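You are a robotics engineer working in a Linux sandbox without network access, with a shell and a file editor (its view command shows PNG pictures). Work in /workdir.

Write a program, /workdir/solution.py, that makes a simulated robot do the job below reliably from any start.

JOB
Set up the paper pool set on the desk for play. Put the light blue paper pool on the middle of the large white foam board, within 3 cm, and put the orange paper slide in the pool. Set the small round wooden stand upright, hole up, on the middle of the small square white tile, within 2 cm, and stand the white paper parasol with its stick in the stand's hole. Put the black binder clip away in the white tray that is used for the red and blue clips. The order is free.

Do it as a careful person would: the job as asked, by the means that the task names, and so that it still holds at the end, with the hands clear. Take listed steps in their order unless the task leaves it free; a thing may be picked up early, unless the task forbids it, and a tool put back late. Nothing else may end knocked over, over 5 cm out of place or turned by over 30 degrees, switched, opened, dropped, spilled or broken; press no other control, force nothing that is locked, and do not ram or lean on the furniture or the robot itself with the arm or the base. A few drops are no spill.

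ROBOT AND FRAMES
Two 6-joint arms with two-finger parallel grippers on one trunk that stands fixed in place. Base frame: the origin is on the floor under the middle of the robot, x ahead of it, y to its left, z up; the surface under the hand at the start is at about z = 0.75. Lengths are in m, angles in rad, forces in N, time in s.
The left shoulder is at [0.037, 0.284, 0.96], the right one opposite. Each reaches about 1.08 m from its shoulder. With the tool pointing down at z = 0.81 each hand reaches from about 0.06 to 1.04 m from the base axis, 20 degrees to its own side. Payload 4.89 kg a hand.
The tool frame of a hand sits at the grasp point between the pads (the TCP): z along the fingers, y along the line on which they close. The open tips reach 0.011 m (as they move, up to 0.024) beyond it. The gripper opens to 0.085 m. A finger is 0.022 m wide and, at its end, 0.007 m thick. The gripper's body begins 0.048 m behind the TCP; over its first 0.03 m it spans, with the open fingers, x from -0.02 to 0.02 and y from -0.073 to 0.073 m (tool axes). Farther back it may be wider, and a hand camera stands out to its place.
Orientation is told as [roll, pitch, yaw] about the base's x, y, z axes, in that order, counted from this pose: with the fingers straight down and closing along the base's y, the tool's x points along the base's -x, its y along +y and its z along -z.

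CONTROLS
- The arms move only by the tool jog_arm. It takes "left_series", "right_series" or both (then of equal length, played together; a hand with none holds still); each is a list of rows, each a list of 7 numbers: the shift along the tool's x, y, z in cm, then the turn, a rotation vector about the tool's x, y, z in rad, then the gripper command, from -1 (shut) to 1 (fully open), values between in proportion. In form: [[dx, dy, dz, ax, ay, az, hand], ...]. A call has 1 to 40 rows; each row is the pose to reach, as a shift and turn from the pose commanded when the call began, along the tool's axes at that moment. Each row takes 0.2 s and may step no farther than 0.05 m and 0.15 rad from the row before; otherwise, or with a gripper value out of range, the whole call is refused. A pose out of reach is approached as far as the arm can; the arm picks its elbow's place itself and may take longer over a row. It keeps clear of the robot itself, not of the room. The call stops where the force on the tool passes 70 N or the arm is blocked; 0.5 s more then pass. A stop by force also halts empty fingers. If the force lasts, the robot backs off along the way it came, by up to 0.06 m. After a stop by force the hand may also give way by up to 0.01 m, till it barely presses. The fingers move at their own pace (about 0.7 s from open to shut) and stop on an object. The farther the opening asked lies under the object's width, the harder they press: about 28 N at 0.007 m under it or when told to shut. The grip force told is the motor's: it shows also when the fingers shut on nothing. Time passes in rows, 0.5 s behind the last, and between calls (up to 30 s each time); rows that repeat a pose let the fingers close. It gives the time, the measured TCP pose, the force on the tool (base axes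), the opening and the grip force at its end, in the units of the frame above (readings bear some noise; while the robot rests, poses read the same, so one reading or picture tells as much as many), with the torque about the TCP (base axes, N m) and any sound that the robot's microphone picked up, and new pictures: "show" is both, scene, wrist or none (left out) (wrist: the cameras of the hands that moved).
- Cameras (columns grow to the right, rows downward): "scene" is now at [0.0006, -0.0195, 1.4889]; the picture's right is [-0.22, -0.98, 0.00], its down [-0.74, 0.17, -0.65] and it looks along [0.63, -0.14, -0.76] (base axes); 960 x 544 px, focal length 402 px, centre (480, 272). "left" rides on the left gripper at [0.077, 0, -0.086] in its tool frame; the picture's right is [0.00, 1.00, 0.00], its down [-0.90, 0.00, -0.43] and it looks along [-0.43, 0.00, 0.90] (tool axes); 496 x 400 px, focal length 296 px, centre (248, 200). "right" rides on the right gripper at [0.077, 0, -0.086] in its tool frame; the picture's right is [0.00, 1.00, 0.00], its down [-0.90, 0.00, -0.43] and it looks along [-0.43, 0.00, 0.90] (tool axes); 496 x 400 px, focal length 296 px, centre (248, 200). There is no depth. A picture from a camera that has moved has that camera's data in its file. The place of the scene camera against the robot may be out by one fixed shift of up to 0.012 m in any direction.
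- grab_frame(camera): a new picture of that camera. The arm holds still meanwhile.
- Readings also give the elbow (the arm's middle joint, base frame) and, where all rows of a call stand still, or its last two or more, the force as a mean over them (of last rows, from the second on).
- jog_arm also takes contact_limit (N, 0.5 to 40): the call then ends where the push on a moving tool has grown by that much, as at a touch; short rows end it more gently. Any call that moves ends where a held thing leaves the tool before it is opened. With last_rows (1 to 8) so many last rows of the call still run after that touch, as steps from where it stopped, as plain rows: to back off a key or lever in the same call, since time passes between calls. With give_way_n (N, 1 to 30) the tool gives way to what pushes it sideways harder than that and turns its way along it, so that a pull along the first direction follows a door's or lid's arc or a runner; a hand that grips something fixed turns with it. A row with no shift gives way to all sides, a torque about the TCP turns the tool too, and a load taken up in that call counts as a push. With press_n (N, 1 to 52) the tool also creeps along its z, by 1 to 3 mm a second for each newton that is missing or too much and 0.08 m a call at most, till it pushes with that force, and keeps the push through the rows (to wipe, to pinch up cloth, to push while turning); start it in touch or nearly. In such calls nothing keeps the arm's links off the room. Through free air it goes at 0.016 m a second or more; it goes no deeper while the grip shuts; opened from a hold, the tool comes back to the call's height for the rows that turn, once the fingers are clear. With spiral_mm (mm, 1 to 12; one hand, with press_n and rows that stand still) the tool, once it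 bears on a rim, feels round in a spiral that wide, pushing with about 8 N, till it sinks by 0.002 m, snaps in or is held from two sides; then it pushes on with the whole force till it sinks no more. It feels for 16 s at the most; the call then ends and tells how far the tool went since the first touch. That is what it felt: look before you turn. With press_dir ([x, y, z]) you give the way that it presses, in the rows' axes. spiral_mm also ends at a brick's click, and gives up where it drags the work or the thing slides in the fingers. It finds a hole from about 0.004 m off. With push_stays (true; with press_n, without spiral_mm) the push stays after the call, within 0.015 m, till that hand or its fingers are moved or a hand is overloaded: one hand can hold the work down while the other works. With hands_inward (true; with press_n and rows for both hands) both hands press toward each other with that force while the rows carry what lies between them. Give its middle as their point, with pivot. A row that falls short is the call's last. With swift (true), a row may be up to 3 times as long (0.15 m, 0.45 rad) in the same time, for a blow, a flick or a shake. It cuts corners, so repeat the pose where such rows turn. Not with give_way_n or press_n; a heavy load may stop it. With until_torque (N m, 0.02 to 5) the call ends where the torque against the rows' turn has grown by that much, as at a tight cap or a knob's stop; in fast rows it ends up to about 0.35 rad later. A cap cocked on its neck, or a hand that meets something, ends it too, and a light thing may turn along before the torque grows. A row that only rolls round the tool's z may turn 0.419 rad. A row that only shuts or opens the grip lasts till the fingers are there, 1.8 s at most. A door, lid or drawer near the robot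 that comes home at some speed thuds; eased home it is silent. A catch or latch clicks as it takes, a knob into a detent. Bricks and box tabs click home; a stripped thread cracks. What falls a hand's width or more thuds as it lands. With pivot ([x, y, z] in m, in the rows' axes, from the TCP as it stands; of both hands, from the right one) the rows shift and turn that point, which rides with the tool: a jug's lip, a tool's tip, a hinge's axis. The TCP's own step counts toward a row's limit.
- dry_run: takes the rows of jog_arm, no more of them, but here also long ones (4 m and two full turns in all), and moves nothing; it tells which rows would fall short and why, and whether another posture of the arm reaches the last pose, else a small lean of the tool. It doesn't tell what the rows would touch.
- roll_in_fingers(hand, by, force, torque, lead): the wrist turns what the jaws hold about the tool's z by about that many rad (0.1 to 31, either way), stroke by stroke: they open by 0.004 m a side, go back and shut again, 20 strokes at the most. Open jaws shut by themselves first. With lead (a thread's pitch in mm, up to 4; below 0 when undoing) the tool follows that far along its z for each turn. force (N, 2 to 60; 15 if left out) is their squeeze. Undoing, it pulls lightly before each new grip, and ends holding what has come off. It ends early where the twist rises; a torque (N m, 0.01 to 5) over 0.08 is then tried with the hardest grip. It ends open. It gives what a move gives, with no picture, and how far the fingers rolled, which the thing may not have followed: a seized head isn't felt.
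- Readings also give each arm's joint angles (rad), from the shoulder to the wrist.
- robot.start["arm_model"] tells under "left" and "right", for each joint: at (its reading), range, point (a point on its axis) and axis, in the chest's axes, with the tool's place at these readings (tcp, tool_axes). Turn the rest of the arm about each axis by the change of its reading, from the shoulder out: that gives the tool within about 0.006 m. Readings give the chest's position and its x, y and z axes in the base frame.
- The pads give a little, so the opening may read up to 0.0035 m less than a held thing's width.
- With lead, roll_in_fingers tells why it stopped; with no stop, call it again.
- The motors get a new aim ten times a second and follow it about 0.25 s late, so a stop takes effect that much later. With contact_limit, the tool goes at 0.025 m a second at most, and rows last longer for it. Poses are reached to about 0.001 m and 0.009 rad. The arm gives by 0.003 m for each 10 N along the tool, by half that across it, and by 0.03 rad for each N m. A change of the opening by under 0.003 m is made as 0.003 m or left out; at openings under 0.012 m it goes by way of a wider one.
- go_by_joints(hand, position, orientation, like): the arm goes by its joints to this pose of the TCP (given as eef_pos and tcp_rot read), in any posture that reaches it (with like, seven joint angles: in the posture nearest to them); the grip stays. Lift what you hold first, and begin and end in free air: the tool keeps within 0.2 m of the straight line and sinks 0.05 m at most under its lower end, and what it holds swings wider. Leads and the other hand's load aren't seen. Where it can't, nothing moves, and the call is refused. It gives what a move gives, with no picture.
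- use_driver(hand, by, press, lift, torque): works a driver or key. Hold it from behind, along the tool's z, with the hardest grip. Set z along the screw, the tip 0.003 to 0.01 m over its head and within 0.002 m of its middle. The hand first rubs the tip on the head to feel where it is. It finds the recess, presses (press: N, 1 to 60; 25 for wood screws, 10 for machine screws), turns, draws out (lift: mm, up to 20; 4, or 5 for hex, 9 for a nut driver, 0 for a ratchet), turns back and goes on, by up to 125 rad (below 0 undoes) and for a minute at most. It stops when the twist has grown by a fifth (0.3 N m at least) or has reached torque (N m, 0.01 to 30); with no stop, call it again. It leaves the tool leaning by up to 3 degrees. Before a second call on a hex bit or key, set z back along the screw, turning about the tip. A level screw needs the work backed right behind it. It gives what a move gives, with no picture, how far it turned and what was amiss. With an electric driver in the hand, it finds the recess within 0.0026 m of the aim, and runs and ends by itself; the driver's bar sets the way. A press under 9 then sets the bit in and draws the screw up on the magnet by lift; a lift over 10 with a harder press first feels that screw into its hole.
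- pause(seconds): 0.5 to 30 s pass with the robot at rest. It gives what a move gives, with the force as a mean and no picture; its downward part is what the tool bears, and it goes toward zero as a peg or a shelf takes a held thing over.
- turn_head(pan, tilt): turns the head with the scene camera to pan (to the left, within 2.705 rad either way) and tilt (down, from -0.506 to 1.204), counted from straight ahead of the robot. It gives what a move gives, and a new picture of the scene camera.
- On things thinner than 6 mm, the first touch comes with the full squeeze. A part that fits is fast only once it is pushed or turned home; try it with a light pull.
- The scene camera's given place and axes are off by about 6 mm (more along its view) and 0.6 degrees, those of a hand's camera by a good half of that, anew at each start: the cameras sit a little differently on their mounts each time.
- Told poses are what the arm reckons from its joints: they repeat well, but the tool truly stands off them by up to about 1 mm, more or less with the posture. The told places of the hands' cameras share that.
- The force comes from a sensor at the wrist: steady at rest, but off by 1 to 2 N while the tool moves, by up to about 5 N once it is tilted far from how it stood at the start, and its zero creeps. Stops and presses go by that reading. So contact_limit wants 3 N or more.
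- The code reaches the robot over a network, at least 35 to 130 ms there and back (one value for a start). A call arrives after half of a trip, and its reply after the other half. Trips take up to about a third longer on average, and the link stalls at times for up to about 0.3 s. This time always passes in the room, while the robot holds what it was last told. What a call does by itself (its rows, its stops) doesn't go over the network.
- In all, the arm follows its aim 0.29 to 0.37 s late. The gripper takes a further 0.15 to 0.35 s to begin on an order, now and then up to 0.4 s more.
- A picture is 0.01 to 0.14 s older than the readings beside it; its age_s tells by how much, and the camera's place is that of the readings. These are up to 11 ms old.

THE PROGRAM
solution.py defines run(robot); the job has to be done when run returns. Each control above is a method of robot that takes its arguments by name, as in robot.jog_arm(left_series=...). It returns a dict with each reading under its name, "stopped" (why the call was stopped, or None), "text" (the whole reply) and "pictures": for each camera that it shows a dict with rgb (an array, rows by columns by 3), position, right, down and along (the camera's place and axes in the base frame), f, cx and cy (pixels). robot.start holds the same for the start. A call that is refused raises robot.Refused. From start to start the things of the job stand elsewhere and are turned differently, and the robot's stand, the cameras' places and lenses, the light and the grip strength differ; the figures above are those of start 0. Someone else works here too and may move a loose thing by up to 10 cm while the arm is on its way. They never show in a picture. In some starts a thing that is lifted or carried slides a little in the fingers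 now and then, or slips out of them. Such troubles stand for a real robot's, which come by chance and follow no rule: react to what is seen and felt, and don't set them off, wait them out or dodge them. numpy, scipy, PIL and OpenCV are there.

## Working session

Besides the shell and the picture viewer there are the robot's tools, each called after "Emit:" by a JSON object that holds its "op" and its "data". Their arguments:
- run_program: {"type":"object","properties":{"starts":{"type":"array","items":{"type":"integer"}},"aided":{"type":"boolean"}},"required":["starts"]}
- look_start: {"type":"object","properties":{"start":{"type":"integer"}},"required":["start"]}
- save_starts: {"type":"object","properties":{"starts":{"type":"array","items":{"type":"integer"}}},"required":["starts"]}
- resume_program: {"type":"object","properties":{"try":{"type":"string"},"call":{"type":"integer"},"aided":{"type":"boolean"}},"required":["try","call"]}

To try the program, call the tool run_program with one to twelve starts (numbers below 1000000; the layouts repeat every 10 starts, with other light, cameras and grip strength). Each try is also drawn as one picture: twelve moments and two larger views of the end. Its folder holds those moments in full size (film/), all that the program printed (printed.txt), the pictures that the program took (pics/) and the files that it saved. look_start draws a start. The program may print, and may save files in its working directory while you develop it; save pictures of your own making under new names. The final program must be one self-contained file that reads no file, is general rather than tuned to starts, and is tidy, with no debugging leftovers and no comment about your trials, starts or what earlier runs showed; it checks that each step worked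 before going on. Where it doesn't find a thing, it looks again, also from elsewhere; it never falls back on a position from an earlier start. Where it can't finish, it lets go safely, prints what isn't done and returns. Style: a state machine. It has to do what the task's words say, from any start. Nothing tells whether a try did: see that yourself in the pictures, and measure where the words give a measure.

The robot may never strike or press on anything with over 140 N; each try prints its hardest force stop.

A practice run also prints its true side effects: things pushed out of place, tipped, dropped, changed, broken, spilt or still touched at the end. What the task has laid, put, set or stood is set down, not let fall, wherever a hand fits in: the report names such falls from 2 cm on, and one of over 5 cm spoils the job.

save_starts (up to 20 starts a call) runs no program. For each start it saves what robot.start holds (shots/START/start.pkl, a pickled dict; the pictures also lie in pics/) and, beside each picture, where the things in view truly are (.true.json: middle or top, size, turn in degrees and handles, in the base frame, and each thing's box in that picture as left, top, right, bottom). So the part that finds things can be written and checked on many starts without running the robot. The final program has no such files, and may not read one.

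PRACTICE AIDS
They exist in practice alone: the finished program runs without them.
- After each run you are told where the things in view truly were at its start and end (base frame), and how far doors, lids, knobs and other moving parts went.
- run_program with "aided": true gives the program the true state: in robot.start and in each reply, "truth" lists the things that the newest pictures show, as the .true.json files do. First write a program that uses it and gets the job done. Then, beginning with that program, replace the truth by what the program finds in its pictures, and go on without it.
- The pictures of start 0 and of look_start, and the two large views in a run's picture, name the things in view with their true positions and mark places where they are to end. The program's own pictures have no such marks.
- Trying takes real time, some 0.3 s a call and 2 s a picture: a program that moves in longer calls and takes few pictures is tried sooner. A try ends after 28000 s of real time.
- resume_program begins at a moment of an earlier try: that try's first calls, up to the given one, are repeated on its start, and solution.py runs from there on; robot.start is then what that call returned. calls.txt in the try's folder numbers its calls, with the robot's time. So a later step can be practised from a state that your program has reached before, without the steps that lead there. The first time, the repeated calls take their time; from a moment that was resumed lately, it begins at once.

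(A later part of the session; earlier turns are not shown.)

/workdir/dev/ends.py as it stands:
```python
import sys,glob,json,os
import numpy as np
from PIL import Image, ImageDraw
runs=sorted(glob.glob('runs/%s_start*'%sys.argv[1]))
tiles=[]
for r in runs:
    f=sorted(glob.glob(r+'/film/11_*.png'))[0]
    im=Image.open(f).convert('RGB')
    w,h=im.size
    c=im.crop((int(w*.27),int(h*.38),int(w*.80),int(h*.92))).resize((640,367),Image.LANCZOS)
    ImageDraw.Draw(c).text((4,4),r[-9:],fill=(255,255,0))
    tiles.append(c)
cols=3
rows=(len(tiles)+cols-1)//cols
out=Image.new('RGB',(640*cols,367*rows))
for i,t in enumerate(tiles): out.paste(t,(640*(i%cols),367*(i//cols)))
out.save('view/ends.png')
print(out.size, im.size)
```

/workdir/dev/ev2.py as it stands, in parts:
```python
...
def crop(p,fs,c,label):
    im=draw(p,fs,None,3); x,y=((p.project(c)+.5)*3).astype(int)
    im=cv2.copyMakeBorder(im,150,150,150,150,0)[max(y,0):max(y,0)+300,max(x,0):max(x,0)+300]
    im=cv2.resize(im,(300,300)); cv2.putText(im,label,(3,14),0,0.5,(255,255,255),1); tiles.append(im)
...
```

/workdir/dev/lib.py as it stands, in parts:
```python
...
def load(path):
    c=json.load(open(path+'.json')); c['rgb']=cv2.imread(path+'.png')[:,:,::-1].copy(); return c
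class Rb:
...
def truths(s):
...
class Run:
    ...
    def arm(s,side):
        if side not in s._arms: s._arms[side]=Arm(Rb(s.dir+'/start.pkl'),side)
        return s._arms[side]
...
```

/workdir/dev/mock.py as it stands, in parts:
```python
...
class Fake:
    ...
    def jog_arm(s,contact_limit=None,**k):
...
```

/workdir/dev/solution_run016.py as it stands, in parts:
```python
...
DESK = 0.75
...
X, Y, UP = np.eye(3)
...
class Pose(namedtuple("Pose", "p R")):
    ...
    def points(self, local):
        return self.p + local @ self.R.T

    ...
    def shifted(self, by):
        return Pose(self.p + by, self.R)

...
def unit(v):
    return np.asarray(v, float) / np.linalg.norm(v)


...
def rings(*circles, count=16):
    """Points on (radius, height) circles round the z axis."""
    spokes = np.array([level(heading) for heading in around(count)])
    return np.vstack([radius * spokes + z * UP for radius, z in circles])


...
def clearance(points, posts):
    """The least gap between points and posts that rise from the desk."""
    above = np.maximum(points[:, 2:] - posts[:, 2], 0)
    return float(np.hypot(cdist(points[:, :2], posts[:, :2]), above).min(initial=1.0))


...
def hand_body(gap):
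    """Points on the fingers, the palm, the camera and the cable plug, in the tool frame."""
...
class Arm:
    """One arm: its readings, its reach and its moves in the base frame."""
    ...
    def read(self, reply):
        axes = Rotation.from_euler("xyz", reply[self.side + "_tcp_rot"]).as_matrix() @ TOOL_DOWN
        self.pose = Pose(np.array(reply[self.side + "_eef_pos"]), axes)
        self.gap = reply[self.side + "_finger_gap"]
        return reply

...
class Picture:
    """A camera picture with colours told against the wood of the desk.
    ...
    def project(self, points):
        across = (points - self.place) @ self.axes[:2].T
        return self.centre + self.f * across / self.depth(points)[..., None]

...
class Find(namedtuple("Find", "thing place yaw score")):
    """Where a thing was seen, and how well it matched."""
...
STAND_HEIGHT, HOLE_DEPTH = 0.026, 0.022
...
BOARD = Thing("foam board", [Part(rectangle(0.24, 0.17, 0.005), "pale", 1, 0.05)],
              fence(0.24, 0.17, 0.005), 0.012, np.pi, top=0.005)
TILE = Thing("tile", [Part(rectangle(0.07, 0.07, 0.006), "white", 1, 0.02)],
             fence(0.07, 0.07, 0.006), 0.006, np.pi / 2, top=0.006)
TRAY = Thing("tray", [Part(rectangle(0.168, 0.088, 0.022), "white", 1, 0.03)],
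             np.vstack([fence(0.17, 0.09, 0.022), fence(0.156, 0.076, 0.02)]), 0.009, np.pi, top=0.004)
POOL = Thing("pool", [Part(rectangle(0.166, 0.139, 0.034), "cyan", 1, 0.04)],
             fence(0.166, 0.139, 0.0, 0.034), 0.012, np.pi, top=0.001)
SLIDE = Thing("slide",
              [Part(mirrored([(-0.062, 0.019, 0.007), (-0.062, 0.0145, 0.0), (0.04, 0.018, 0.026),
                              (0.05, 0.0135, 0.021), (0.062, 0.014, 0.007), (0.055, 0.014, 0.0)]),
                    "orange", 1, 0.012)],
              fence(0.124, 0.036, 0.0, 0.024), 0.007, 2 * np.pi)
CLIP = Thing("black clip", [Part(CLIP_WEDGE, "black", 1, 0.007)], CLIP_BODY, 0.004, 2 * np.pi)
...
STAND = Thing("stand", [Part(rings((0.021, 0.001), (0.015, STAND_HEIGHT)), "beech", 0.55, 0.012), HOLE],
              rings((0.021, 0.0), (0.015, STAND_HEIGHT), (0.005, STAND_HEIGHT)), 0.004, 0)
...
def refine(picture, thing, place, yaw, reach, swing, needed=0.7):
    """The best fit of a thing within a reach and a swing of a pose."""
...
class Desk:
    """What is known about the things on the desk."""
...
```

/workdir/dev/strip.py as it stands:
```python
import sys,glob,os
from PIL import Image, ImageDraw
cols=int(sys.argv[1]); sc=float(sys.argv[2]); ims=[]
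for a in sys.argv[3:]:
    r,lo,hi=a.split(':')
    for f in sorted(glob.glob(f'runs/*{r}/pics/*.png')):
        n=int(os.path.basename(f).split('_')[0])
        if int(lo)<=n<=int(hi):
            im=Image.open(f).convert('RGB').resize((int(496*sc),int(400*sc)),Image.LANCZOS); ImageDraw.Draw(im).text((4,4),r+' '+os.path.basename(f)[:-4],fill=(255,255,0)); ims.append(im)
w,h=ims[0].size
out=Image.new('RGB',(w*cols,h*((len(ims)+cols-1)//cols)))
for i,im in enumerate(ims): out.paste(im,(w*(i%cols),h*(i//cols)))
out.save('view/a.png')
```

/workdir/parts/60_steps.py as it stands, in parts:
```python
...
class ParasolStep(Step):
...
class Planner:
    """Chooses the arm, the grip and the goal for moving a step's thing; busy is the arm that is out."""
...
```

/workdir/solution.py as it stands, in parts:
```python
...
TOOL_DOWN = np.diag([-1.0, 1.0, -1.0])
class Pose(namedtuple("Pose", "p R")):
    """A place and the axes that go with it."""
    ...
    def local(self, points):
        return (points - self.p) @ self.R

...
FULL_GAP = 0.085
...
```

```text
truly, at the start (base frame, m): clip tray middle [0.464, -0.14, 0.761], turned -76.0 degrees; paper pool middle [0.812, 0.278, 0.767], turned 92.0 degrees; foam base board top [0.53, 0.15, 0.755], turned -90.0 degrees; paper slide middle [0.756, 0.063, 0.761], its own corners [[0.7, 0.108, 0.758], [0.685, 0.073, 0.758], [0.794, 0.032, 0.75], [0.805, 0.057, 0.75]], 75% lying open; wooden parasol stand middle [0.651, -0.16, 0.763], turned 92.0 degrees; drip tile middle [0.594, -0.254, 0.753], turned -172.0 degrees; paper parasol middle [0.862, -0.126, 0.774], turned -75.0 degrees; parasol stand hole top [0.651, -0.16, 0.754], turned 92.0 degrees; foam base board middle [0.53, 0.15, 0.752], turned -90.0 degrees; paper swim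 ring middle [0.685, -0.315, 0.75], its own corners [[0.674, -0.304, 0.75], [0.674, -0.326, 0.75], [0.696, -0.326, 0.75], [0.696, -0.304, 0.75]], 100% lying open; paper swim ring middle [0.68, -0.385, 0.75], its own corners [[0.669, -0.374, 0.75], [0.669, -0.396, 0.75], [0.691, -0.396, 0.75], [0.691, -0.375, 0.75]], 100% lying open; blue binder clip upper wire middle [0.471, -0.171, 0.77], turned to -0.0 degrees (shut 0.0, open 160.0); black binder clip upper wire middle [0.752, -0.212, 0.766], turned to -0.0 degrees (shut 0.0, open 160.0); black binder clip jaw middle [0.744, -0.21, 0.758], turned to -0.0 degrees (shut 0.0, open 38.0); blue binder clip jaw middle [0.472, -0.162, 0.762], turned to -0.0 degrees (shut 0.0, open 38.0); blue binder clip lower wire middle [0.47, -0.176, 0.755], turned to -0.0 degrees (shut 0.0, open 160.0)
truly, at the end (base frame, m): binder clip middle [0.463, -0.126, 0.762], turned -62.0 degrees; clip tray middle [0.464, -0.14, 0.761], turned -76.0 degrees; paper pool middle [0.536, 0.153, 0.772], turned 91.0 degrees; foam base board top [0.53, 0.149, 0.755], turned -90.0 degrees; paper slide middle [0.551, 0.147, 0.767], its own corners [[0.57, 0.216, 0.764], [0.531, 0.216, 0.764], [0.537, 0.1, 0.756], [0.565, 0.1, 0.756]], 79% lying open; wooden parasol stand middle [0.596, -0.251, 0.769], turned 92.0 degrees; drip tile middle [0.594, -0.254, 0.753], turned -172.0 degrees; paper parasol middle [0.601, -0.248, 0.817], turned -47.0 degrees; parasol stand hole top [0.596, -0.251, 0.76], turned 92.0 degrees; craft paper sheet middle [0.765, 0.655, 0.75], its own corners [[0.658, 0.725, 0.751], [0.663, 0.577, 0.75], [0.873, 0.585, 0.75], [0.867, 0.732, 0.75]], 100% lying open; paper swim ring middle [0.68, -0.385, 0.75], its own corners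 [[0.669, -0.374, 0.75], [0.669, -0.396, 0.75], [0.691, -0.396, 0.75], [0.691, -0.375, 0.75]], 100% lying open; craft paper sheet middle [0.762, 0.485, 0.75], its own corners [[0.661, 0.564, 0.75], [0.653, 0.416, 0.75], [0.863, 0.405, 0.75], [0.871, 0.553, 0.75]], 100% lying open
truly, parts that move: blue binder clip upper wire turns from 0 (shut) to 160 (open) degrees: -0 at the start, -0 to -0 on the way, -0 at the end; black binder clip upper wire turns from 0 (shut) to 160 (open) degrees: -0 at the start, -0 to -0 on the way, -0 at the end; black binder clip jaw turns from 0 (shut) to 38 (open) degrees: -0 at the start, -0 to -0 on the way, -0 at the end; blue binder clip jaw turns from 0 (shut) to 38 (open) degrees: -0 at the start, -0 to -0 on the way, -0 at the end; blue binder clip lower wire turns from 0 (shut) to 160 (open) degrees: -0 at the start, -0 to -0 on the way, -0 at the end; red binder clip jaw turns from 0 (shut) to 38 (open) degrees: -0 at the start, -0 to -0 on the way, -0 at the end; red binder clip upper wire turns from 0 (shut) to 160 (open) degrees: -0 at the start, -0 to -0 on the way, -0 at the end; red binder clip lower wire turns from 0 (shut) to 160 (open) degrees: -0 at the start, -0 to -0 on the way, -0 at the end
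CARRY: the left arm did not arrive: stopped in row 6 (left hand): the held thing left the tool; the commanded pose is now the measured one
done: put the pool on the middle of the board
done: put the slide in the pool
done: put the black clip in the tray
done: set the stand upright on the middle of the tile
done: stand the parasol in the stand's hole

start 8139: the program ran to its end; ended at 426 s after 205 calls; force stops 0; side effects: none; picture: runs/019_start8139/film.png
truly, at the start (base frame, m): binder clip middle [0.705, -0.159, 0.758], turned -16.0 degrees; clip tray middle [0.561, -0.379, 0.761], turned -92.0 degrees; paper pool middle [0.834, 0.179, 0.767], turned 141.0 degrees; foam base board top [0.58, 0.05, 0.755], turned -90.0 degrees; paper slide middle [0.806, -0.037, 0.761], its own corners [[0.75, 0.008, 0.758], [0.735, -0.027, 0.758], [0.844, -0.068, 0.75], [0.855, -0.043, 0.75]], 75% lying open; wooden parasol stand middle [0.755, -0.307, 0.763], turned 37.0 degrees; drip tile middle [0.65, -0.231, 0.753], turned -14.0 degrees; paper parasol middle [0.912, -0.226, 0.774], turned -75.0 degrees; parasol stand hole top [0.755, -0.307, 0.754], turned 37.0 degrees; red binder clip upper wire middle [0.563, -0.331, 0.77], turned to -0.0 degrees (shut 0.0, open 160.0); blue binder clip upper wire middle [0.559, -0.41, 0.77], turned to -0.0 degrees (shut 0.0, open 160.0); blue binder clip jaw middle [0.562, -0.402, 0.762], turned to -0.0 degrees (shut 0.0, open 38.0); red binder clip jaw middle [0.561, -0.322, 0.762], turned to -0.0 degrees (shut 0.0, open 38.0); binder clip middle [0.562, -0.404, 0.762], turned -113.0 degrees; binder clip middle [0.562, -0.324, 0.762], turned -78.0 degrees; red binder clip lower wire middle [0.564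, -0.336, 0.755], turned to -0.0 degrees (shut 0.0, open 160.0)
truly, at the end (base frame, m): binder clip middle [0.562, -0.368, 0.762], turned -92.0 degrees; clip tray middle [0.561, -0.379, 0.761], turned -92.0 degrees; paper pool middle [0.584, 0.051, 0.772], turned 90.0 degrees; foam base board top [0.58, 0.05, 0.755], turned -90.0 degrees; paper slide middle [0.601, 0.045, 0.767], its own corners [[0.621, 0.113, 0.764], [0.583, 0.114, 0.764], [0.585, -0.002, 0.756], [0.613, -0.002, 0.756]], 73% lying open; wooden parasol stand middle [0.649, -0.23, 0.769], turned 36.0 degrees; drip tile middle [0.65, -0.231, 0.753], turned -14.0 degrees; paper parasol middle [0.648, -0.229, 0.817], turned -38.0 degrees; parasol stand hole top [0.649, -0.23, 0.76], turned 36.0 degrees; blue binder clip upper wire middle [0.558, -0.413, 0.77], turned to -0.0 degrees (shut 0.0, open 160.0); blue binder clip lower wire middle [0.556, -0.418, 0.755], turned to -0.0 degrees (shut 0.0, open 160.0); binder clip middle [0.56, -0.407, 0.762], turned -110.0 degrees; blue binder clip jaw middle [0.561, -0.405, 0.762], turned to -0.0 degrees (shut 0.0, open 38.0); black binder clip upper wire middle [0.562, -0.374, 0.77], turned to -0.0 degrees (shut 0.0, open 160.0); black binder clip jaw middle [0.562, -0.366, 0.762], turned to -0.0 degrees (shut 0.0, open 38.0); red binder clip upper wire middle [0.563, -0.331, 0.77], turned to -0.0 degrees (shut 0.0, open 160.0)
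truly, parts that move: red binder clip upper wire turns from 0 (shut) to 160 (open) degrees: -0 at the start, -0 to -0 on the way, -0 at the end; blue binder clip upper wire turns from 0 (shut) to 160 (open) degrees: -0 at the start, -0 to -0 on the way, -0 at the end; blue binder clip jaw turns from 0 (shut) to 38 (open) degrees: -0 at the start, -0 to -0 on the way, -0 at the end; red binder clip jaw turns from 0 (shut) to 38 (open) degrees: -0 at the start, -0 to -0 on the way, -0 at the end; red binder clip lower wire turns from 0 (shut) to 160 (open) degrees: -0 at the start, -0 to -0 on the way, -0 at the end; black binder clip upper wire turns from 0 (shut) to 160 (open) degrees: -0 at the start, -0 to -0 on the way, -0 at the end; black binder clip jaw turns from 0 (shut) to 38 (open) degrees: -0 at the start, -0 to -0 on the way, -0 at the end; black binder clip lower wire turns from 0 (shut) to 160 (open) degrees: -0 at the start, -0 to -0 on the way, -0 at the end
CARRY: the left arm did not arrive: stopped in row 12 (left hand): the held thing left the tool; the commanded pose is now the measured one
CARRY: the left arm did not arrive: stopped in row 11 (left hand): the held thing left the tool; the commanded pose is now the measured one
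done: put the pool on the middle of the board
done: put the slide in the pool
done: put the black clip in the tray
done: set the stand upright on the middle of the tile
done: stand the parasol in the stand's hole
```

```bash
cd /workdir && python dev/ends.py 019; for s in 7230 7785 8028 8139 7452; do echo "== $s"; ls runs/019_start$s/pics | grep png | sed 's/.png//; s/_left/L/; s/_right/R/' | tr '\n' ' '; echo; done; ls runs/019_start7452/film
```

```text
(1920, 1468) (640, 400)
== 7230
000L 000R 000_scene 004R 007R 011L 014L 016L 019L 021L 024L 026L 038L 040L 043L 046L 049L 051L 054L 056L 063L 070L 073L 075L 078L 080L 082L 089L 096L 100R 102R 105R 107R 109R 115R 122R 124R 127R 129R 131R 137R 139R 142R 144R 146R 149R 151R 156R 163R 164R 166R 170R 172R 174R 183L 186L 189L 191L 197L 204R 206R 208R 210R 212R 215R 216R 218R 
== 7785
000L 000R 000_scene 004R 007R 011L 014L 016L 019L 022L 024L 027L 038L 040L 043L 046L 049L 051L 054L 060L 067L 070L 072L 075L 077L 079L 086L 093L 096L 098L 102R 104R 107R 113R 120R 122R 124R 126R 129R 131R 136R 143R 146R 148R 150R 154R 156R 158R 167L 170L 173L 175L 182L 189R 191R 194R 196R 198R 200R 201R 203R 
== 8028
000L 000R 000_scene 004R 007R 011L 014L 017L 019L 022L 024L 027L 038L 040L 043L 046L 049L 051L 054L 056L 063L 070L 073L 075L 078L 080L 082L 089L 096L 098L 102R 104R 107R 109R 115R 122R 126L 128L 132R 134R 136R 142R 150L 151L 155R 159R 161R 163R 172L 175L 180L 182L 188L 195R 197R 200R 202R 204R 207L 208L 211L 
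== 8139
000L 000R 000_scene 004R 007R 011L 014L 017L 019L 022L 024L 027L 038L 040L 043L 046L 049L 051L 054L 065L 067L 070L 072L 076R 079R 081R 084R 086R 092R 100R 102R 104R 106R 109R 111R 117R 124R 125R 127R 131R 133R 135R 145L 147L 150L 153L 159L 166R 169R 171R 173R 176R 178R 180R 182R 184R 187R 192R 199R 201R 203R 205R 207R 209R 215R 222R 224R 226R 227R 230R 232R 234R 236R 238R 239R 242R 
== 7452
000L 000R 000_scene 004R 007R 011L 014L 016L 019L 021L 024L 026L 033L 041L 043L 046L 048L 051L 053L 060L 068L 072R 074R 077R 079R 081R 089R 096R 100L 102L 104L 106L 109L 114L 121L 122L 126R 130R 132R 134R 144L 147L 150L 153L 157L 165L 168L 170L 172L 176R 179L 181L 184L 
00_0s.png
01_18s.png
02_42s.png
03_67s.png
04_86s.png
05_104s.png
06_130s.png
07_160s.png
08_196s.png
09_245s.png
10_294s.png
11_336s.png
```

View /workdir/view/ends.png

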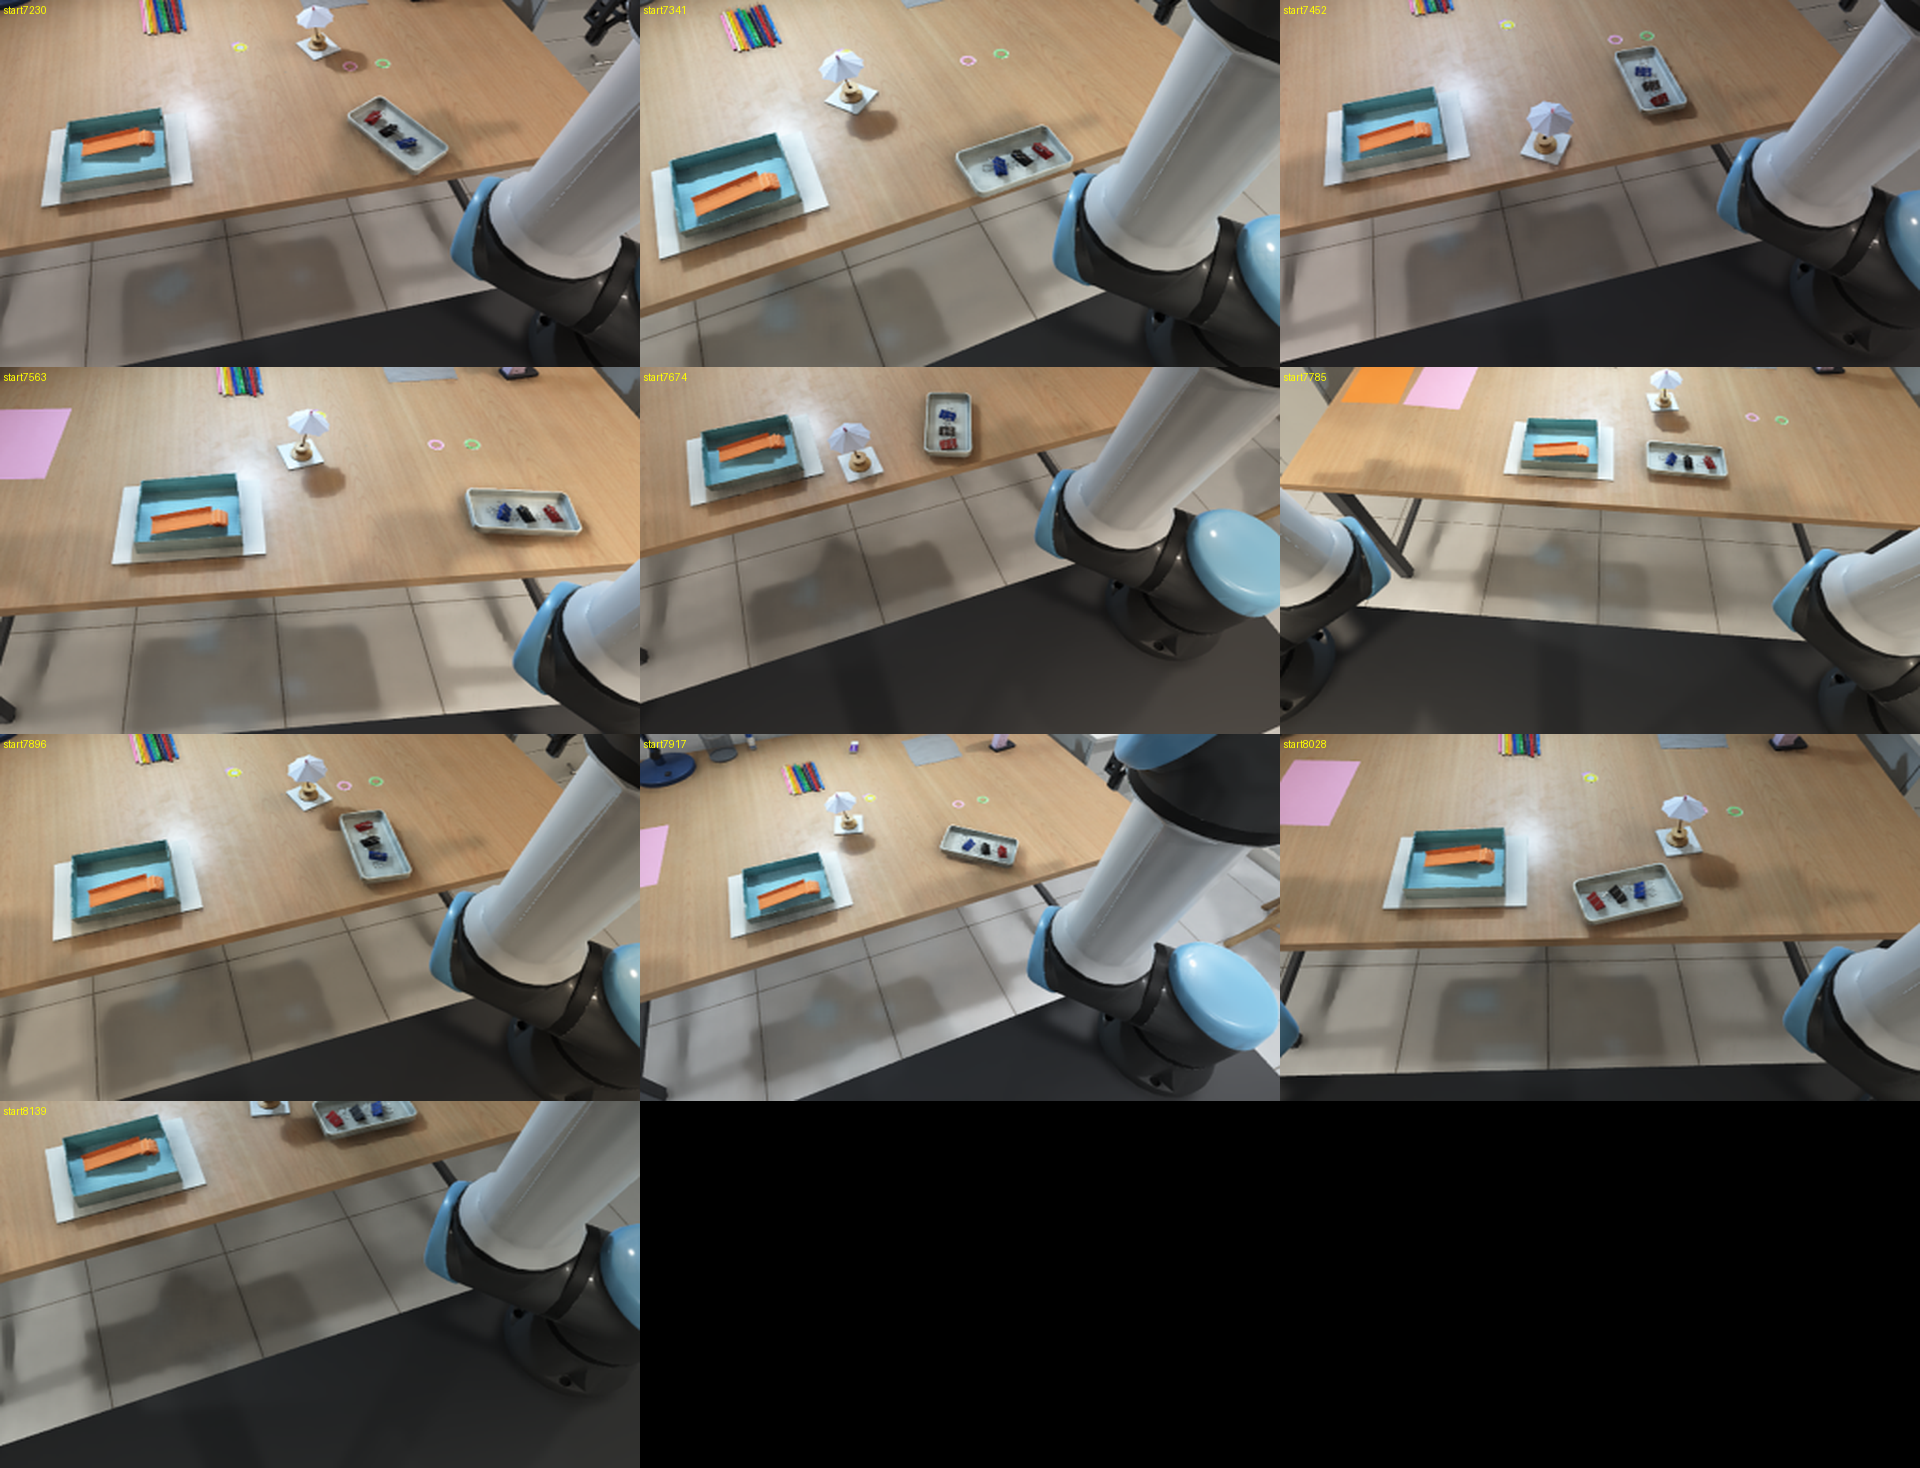

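```bash
cd /workdir && python dev/strip.py 6 0.6 019_start7230:26:46 019_start7785:38:43 019_start8028:38:43 019_start8139:38:43 019_start8139:54:72 019_start8139:239:242 && python - <<'EOF'
exec(open('dev/lib.py').read())
# where the tray is in each picture of 7452 that shows it
s=7452; d0=f'runs/019_start{s}'; T=truths(2); rb=Rb(2)
for f in sorted(glob.glob(d0+'/pics/*.png'))[3:]:
    side=f[:-4].split('_')[-1]
    if side!='right': continue
    c=load(f[:-4]); p=Picture(c)
    px=p.project(T[TRAY].place)
    if not (60<px[0]<436 and 40<px[1]<260): continue
    g=refine(p,TRAY,T[TRAY].place,T[TRAY].yaw,0.016,0.15)
    print(f[-13:-4],(1000*(g.place-T[TRAY].place))[:2].round(1),round(float(np.degrees(g.yaw)),1),round(float(g.score),2),np.round(c['position'],3))
EOF
```

```text
004_right [-3.   0.5] -2.6 0.98 [ 0.433 -0.283  1.098]
072_right [-2.5 -0.5] -3.2 0.92 [ 0.466 -0.341  1.024]
089_right [-3.5 -2.5] -6.1 0.6 [ 0.443 -0.323  0.897]
096_right [-2.  -0.5] -3.2 0.92 [ 0.465 -0.342  1.025]
176_right [ 1.5 -6.5] -0.4 0.91 [ 0.467 -0.341  1.025]
```

View /workdir/view/a.png

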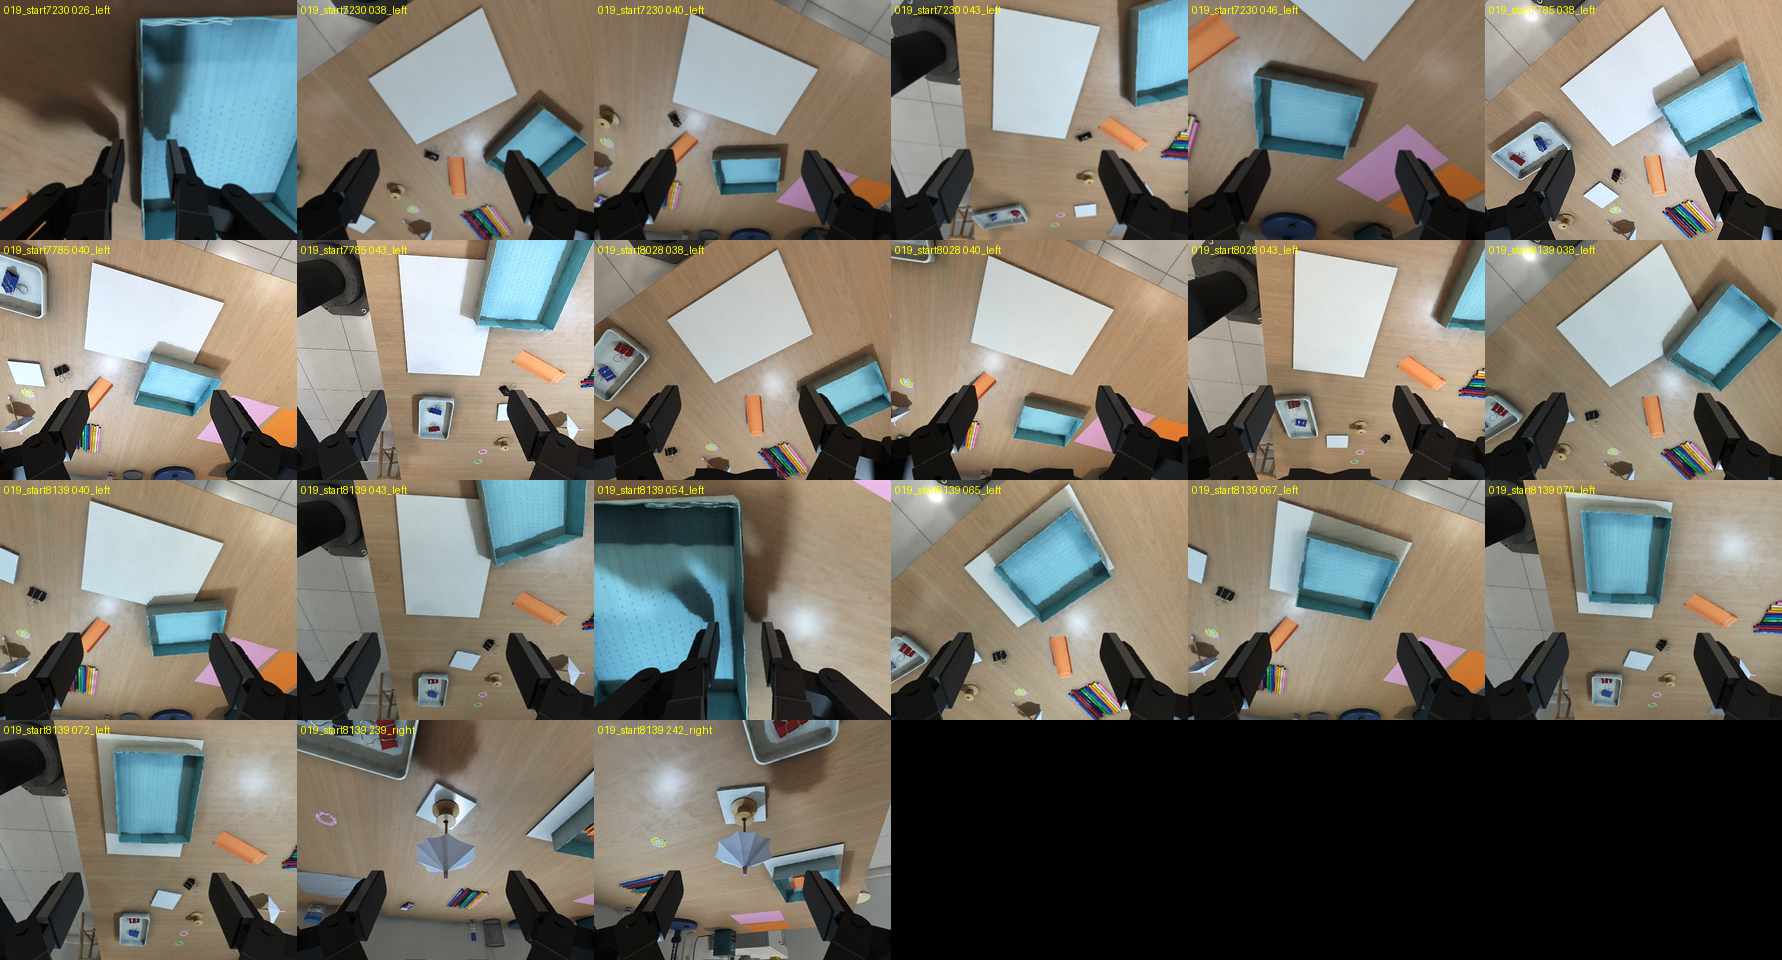

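```bash
cd /workdir && python - <<'EOF'
from PIL import Image, ImageDraw
import glob
ims=[]
for n in ('08_196s','09_245s','10_294s'):
    im=Image.open(f'runs/019_start7452/film/{n}.png').convert('RGB').crop((230,130,560,340)).resize((596,380),Image.LANCZOS); ImageDraw.Draw(im).text((4,4),n,fill=(255,255,0)); ims.append(im)
for n in ('122_left','144_left','147_left','153_left','157_left','165_left'):
    im=Image.open(f'runs/019_start7452/pics/{n}.png').convert('RGB').resize((471,380)); ImageDraw.Draw(im).text((4,4),n,fill=(255,255,0)); ims.append(im)
out=Image.new('RGB',(1788,1140))
for i,im in enumerate(ims): out.paste(im,(596*(i%3),380*(i//3)))
out.save('view/a.png')
EOF
sed -n '108,136p' runs/019_start7452/calls.txt | awk '{printf "%s:%s%s ", $1,$2,substr($4,1,1)}'
```

```text
108:214.3g 109:215.8j 110:216.7j 111:218.7j 112:227.4j 113:231.0j 114:235.9j 115:237.7j 116:237.8g 117:244.9j 118:244.9g 119:249.4j 120:250.8j 121:250.9g 122:258.0j 123:258.0g 124:259.9j 125:261.4j 126:264.3j 127:264.3g 128:265.9j 129:266.7j 130:270.2j 131:275.2j 132:283.1j 133:288.4j 134:288.4g 135:294.2j 136:294.3g 
```

View /workdir/view/a.png

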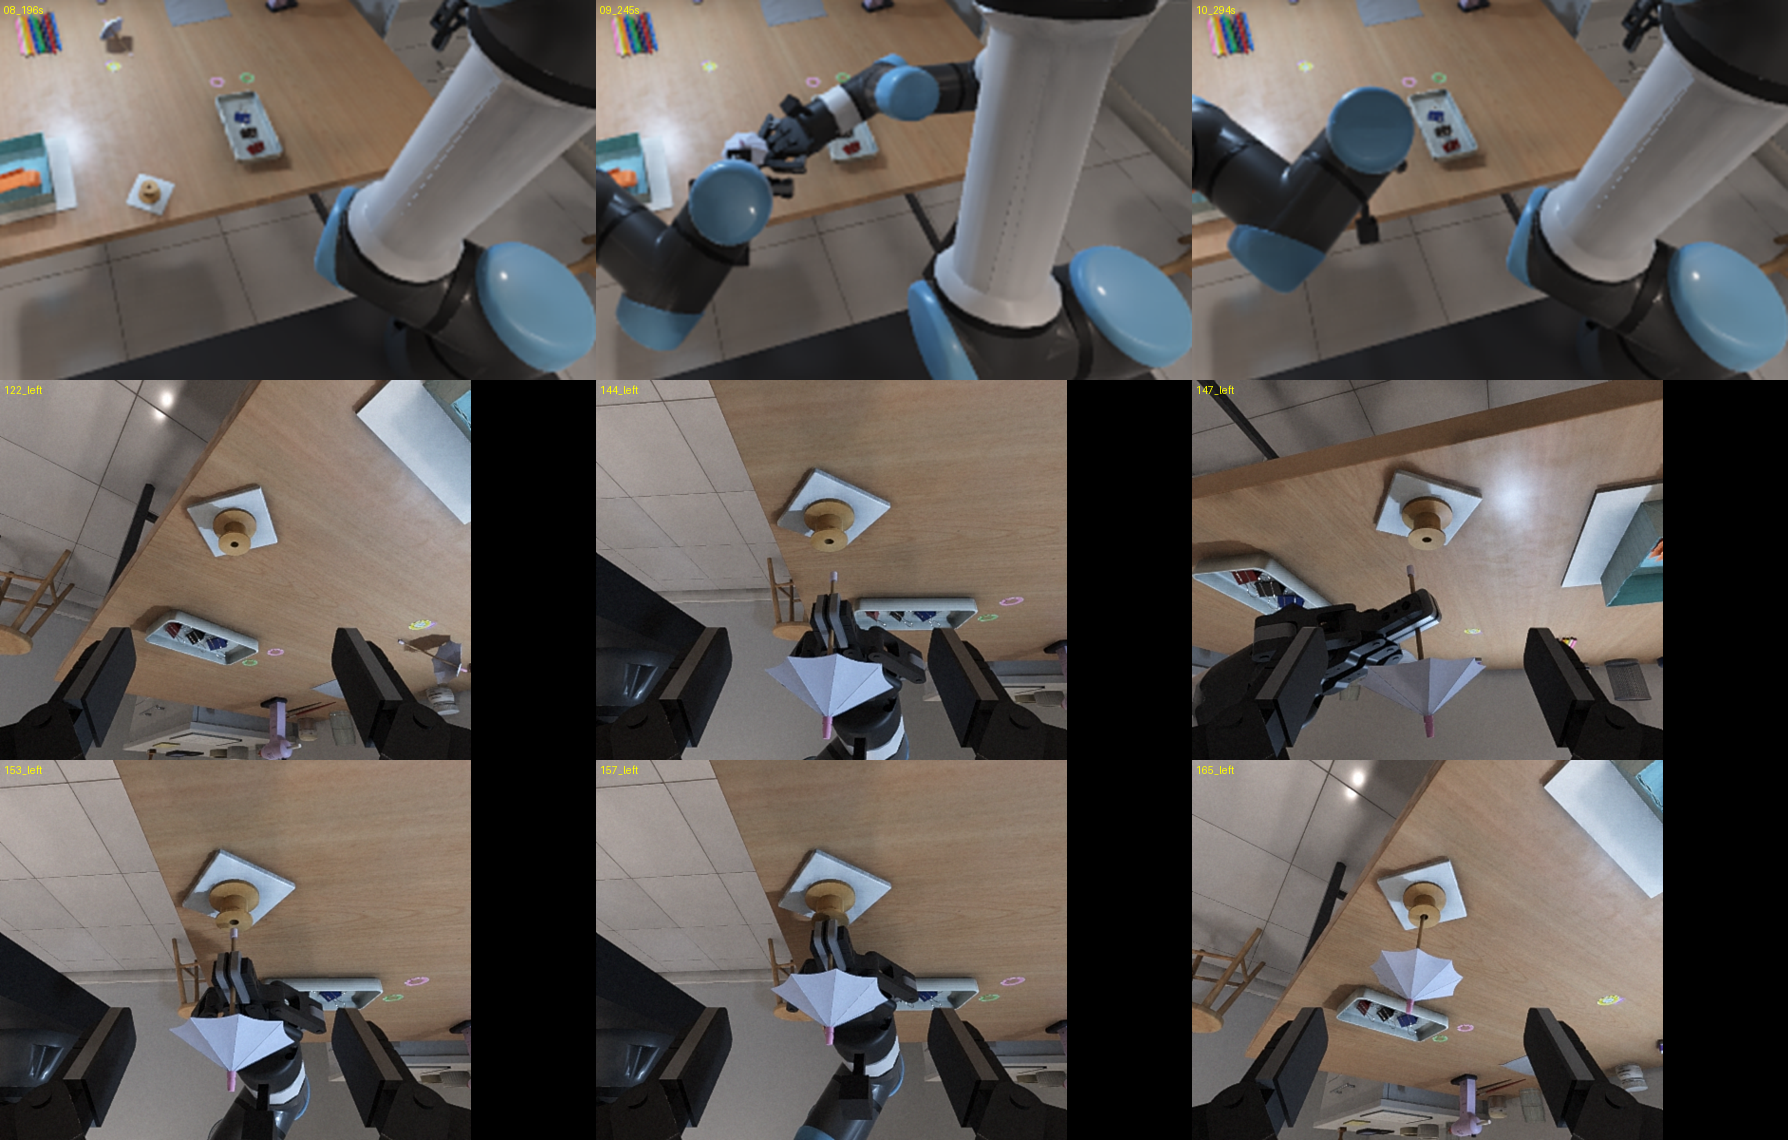

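```bash
cd /workdir && cat > dev/retreat.py <<'EOF'
exec(open('dev/lib.py').read())
for s in range(10):
    rb=Rb(s); L,R=Arm(rb,'left'),Arm(rb,'right'); L.partner,R.partner=R,L
    T=truths(s); d=Desk(); d.finds=dict(T)
    d.finds[POOL]=Find(POOL,T[BOARD].place+BOARD.top*UP,T[BOARD].yaw,1); d.finds.pop(SLIDE); d.finds.pop(CLIP,None)
    d.finds[STAND]=Find(STAND,T[TILE].place+TILE.top*UP,0,1)
    plan=Planner(ParasolStep(),d,R).plan()
    put=plan.put.shifted(-HOLE_DEPTH*UP); back=-put.R[:,2]; hand=hand_body(0.03)
    posts=np.vstack([d.finds[t].body for t in (TRAY,POOL,BOARD)])
    canopy=d.finds[STAND].place+(STAND_HEIGHT-HOLE_DEPTH)*UP+rings((0.037,0.084),(0.047,0.079),count=72)
    dense=np.vstack([[(0.011*sx,sy*(0.015+o),z) for sx in(1,-1) for sy in(1,-1) for o in(0,0.007) for z in np.arange(-0.05,0.0231,0.003)]])
    row=[]
    for name,way in (('level',unit(back*[1,1,0])),('along',unit(np.r_[back[:2],max(back[2],0.3)]))):
        ps=[put.shifted(t*way) for t in np.linspace(0,0.075,16)]
        row.append('%s: things %4.1f canopy %4.1f'%(name,1000*min(clearance(p.points(hand),posts) for p in ps),1000*min(cdist(p.points(dense),canopy).min() for p in ps)))
    print(s,plan.arm.side,'relay' if plan.relay else '','pitch %.0f'%np.degrees(np.arcsin(back[2])),'lowest %.0f mm'%(1000*(put.points(hand)[:,2].min()-DESK)),'at put %.1f |'%(1000*clearance(put.points(hand),posts)),' | '.join(row))
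EOF
python dev/retreat.py
```

```text
0 right  pitch 19 lowest 36 mm at put 133.5 | level: things 128.3 canopy 13.0 | along: things 131.6 canopy 13.0
1 right  pitch 19 lowest 36 mm at put 110.9 | level: things 110.9 canopy 13.0 | along: things 110.9 canopy 13.0
2 right  pitch 19 lowest 36 mm at put 32.4 | level: things 15.9 canopy 13.0 | along: things 30.8 canopy 13.0
3 right  pitch 19 lowest 36 mm at put 93.0 | level: things 93.0 canopy 13.0 | along: things 93.0 canopy 13.0
4 right  pitch 19 lowest 36 mm at put 15.8 | level: things 15.8 canopy 13.0 | along: things 15.8 canopy 13.0
5 right  pitch 19 lowest 36 mm at put 123.7 | level: things 123.7 canopy 13.0 | along: things 123.7 canopy 13.0
6 right  pitch 19 lowest 36 mm at put 38.9 | level: things 30.1 canopy 13.0 | along: things 38.4 canopy 13.0
7 right  pitch 19 lowest 36 mm at put 86.6 | level: things 86.6 canopy 13.0 | along: things 86.6 canopy 13.0
8 right  pitch 19 lowest 36 mm at put 58.3 | level: things 58.3 canopy 13.0 | along: things 58.3 canopy 13.0
9 right  pitch 19 lowest 36 mm at put 17.1 | level: things 15.7 canopy 13.0 | along: things 17.1 canopy 13.0
```

```bash
cd /workdir && cp solution.py dev/solution_run019.py && cat dev/solution_run019.py > solution.py && cat >> solution.py <<'EOF'


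def run(robot):
    np.set_printoptions(precision=3, suppress=True)
    def pose(r): return Pose(np.array(r["right_eef_pos"]), Rotation.from_euler("xyz", r["right_tcp_rot"]).as_matrix() @ TOOL_DOWN)
    r = robot.start; p = pose(r); back = -p.R[:, 2]
    pts = p.points(hand_body(0.03)); low = pts[np.argmin(pts[:, 2])]
    print("tcp", p.p, "pitch", round(np.degrees(np.arcsin(back[2])), 1), "x axis", p.R[:, 0], "lowest", low, p.local(low))
    way = unit(back * [1, 1, 0])
    for k in range(1, 9):
        step = 100 * (0.0094 * way) @ p.R
        r = robot.jog_arm(right_series=[[*step.tolist(), 0, 0, 0, 2 * 0.03 / FULL_GAP - 1]] * 4)
        print(k, r["right_ft_force"], r["right_wrist_torque"], r["stopped"])
EOF
```

```text
(no output)
```

Emit:
{"op": "resume_program", "data": {"try": "019_start7452", "call": 129}}

```text
start 7452: the program ran to its end; ended at 278 s after 8 calls; force stops 0; side effects: bits tray is still touched; picture: runs/020_start7452/film.png
truly, at the start (base frame, m): binder clip middle [0.681, 0.189, 0.758], turned -104.0 degrees; clip tray middle [0.539, -0.328, 0.761], turned -3.0 degrees; paper pool middle [0.91, 0.256, 0.767], turned 33.0 degrees; foam base board top [0.53, 0.15, 0.755], turned -90.0 degrees; paper slide middle [0.756, 0.063, 0.761], its own corners [[0.7, 0.108, 0.758], [0.685, 0.073, 0.758], [0.794, 0.032, 0.75], [0.805, 0.057, 0.75]], 75% lying open; wooden parasol stand middle [0.733, -0.017, 0.763], turned -70.0 degrees; drip tile middle [0.438, -0.103, 0.753], turned -35.0 degrees; paper parasol middle [0.862, -0.126, 0.774], turned -75.0 degrees; parasol stand hole top [0.733, -0.017, 0.754], turned -70.0 degrees; craft paper sheet middle [0.762, 0.485, 0.75], its own corners [[0.661, 0.564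, 0.75], [0.653, 0.416, 0.75], [0.863, 0.405, 0.75], [0.871, 0.553, 0.75]], 100% lying open; black binder clip upper wire middle [0.679, 0.183, 0.766], turned to -0.0 degrees (shut 0.0, open 160.0); black binder clip jaw middle [0.682, 0.191, 0.758], turned to -0.0 degrees (shut 0.0, open 38.0); blue binder clip upper wire middle [0.57, -0.331, 0.77], turned to -0.0 degrees (shut 0.0, open 160.0); blue binder clip jaw middle [0.562, -0.327, 0.762], turned to -0.0 degrees (shut 0.0, open 38.0); red binder clip upper wire middle [0.49, -0.325, 0.77], turned to -0.0 degrees (shut 0.0, open 160.0); black binder clip lower wire middle [0.678, 0.177, 0.751], turned to -0.0 degrees (shut 0.0, open 160.0)
truly, at the end (base frame, m): binder clip middle [0.529, -0.337, 0.762], turned 1.0 degrees; clip tray middle [0.545, -0.337, 0.761], turned 1.0 degrees; paper pool middle [0.535, 0.152, 0.772], turned 90.0 degrees; foam base board top [0.53, 0.15, 0.755], turned -90.0 degrees; paper slide middle [0.517, 0.145, 0.767], its own corners [[0.535, 0.214, 0.764], [0.497, 0.214, 0.764], [0.504, 0.098, 0.756], [0.532, 0.098, 0.756]], 72% lying open; wooden parasol stand middle [0.436, -0.101, 0.769], turned -65.0 degrees; drip tile middle [0.438, -0.103, 0.753], turned -35.0 degrees; paper parasol middle [0.434, -0.108, 0.817], turned -17.0 degrees; parasol stand hole top [0.436, -0.101, 0.76], turned -65.0 degrees; black binder clip jaw middle [0.527, -0.337, 0.762], turned to -0.0 degrees (shut 0.0, open 38.0); black binder clip upper wire middle [0.535, -0.337, 0.77], turned to -0.0 degrees (shut 0.0, open 160.0); black binder clip lower wire middle [0.541, -0.337, 0.755], turned to -0.0 degrees (shut 0.0, open 160.0); foam base board middle [0.53, 0.15, 0.752], turned -90.0 degrees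; paper swim ring middle [0.685, -0.315, 0.75], its own corners [[0.674, -0.304, 0.75], [0.674, -0.326, 0.75], [0.696, -0.326, 0.75], [0.696, -0.304, 0.75]], 100% lying open; paper swim ring middle [0.68, -0.385, 0.75], its own corners [[0.669, -0.374, 0.75], [0.669, -0.396, 0.75], [0.691, -0.396, 0.75], [0.691, -0.375, 0.75]], 100% lying open; paper swim ring middle [0.793, -0.102, 0.75], its own corners [[0.782, -0.091, 0.75], [0.782, -0.113, 0.75], [0.804, -0.113, 0.75], [0.804, -0.091, 0.75]], 100% lying open
truly, parts that move: black binder clip upper wire turns from 0 (shut) to 160 (open) degrees: -0 at the start, -0 to -0 on the way, -0 at the end; black binder clip jaw turns from 0 (shut) to 38 (open) degrees: -0 at the start, -0 to -0 on the way, -0 at the end; blue binder clip upper wire turns from 0 (shut) to 160 (open) degrees: -0 at the start, -0 to -0 on the way, -0 at the end; blue binder clip jaw turns from 0 (shut) to 38 (open) degrees: -0 at the start, -0 to -0 on the way, -0 at the end; red binder clip upper wire turns from 0 (shut) to 160 (open) degrees: -0 at the start, -0 to -0 on the way, -0 at the end; black binder clip lower wire turns from 0 (shut) to 160 (open) degrees: -0 at the start, -0 to 0.1 on the way, -0 at the end; blue binder clip lower wire turns from 0 (shut) to 160 (open) degrees: -0 at the start, -0 to -0 on the way, -0 at the end; red binder clip jaw turns from 0 (shut) to 38 (open) degrees: -0 at the start, -0 to -0 on the way, -0 at the end
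tcp [ 0.438 -0.109  0.803] pitch 11.8 x axis [-0.035  0.201  0.979] lowest [ 0.472 -0.213  0.772] [-0.052  0.015 -0.1  ]
1 [0.2, 0.0, -3.1] [0.42, 0.11, -0.03] None
2 [-0.1, -0.2, -3.2] [0.43, 0.1, -0.07] None
3 [0.2, 0.0, -3.2] [0.44, 0.11, -0.03] None
4 [-0.1, -0.2, -3.1] [0.42, 0.11, -0.07] None
5 [0.0, 0.0, -3.2] [0.44, 0.12, -0.05] None
6 [-0.1, 0.0, -3.1] [0.42, 0.1, -0.07] None
7 [-0.2, 0.0, -3.0] [0.41, 0.11, -0.08] None
8 [0.2, -0.4, -2.6] [0.38, 0.11, -0.04] None
```

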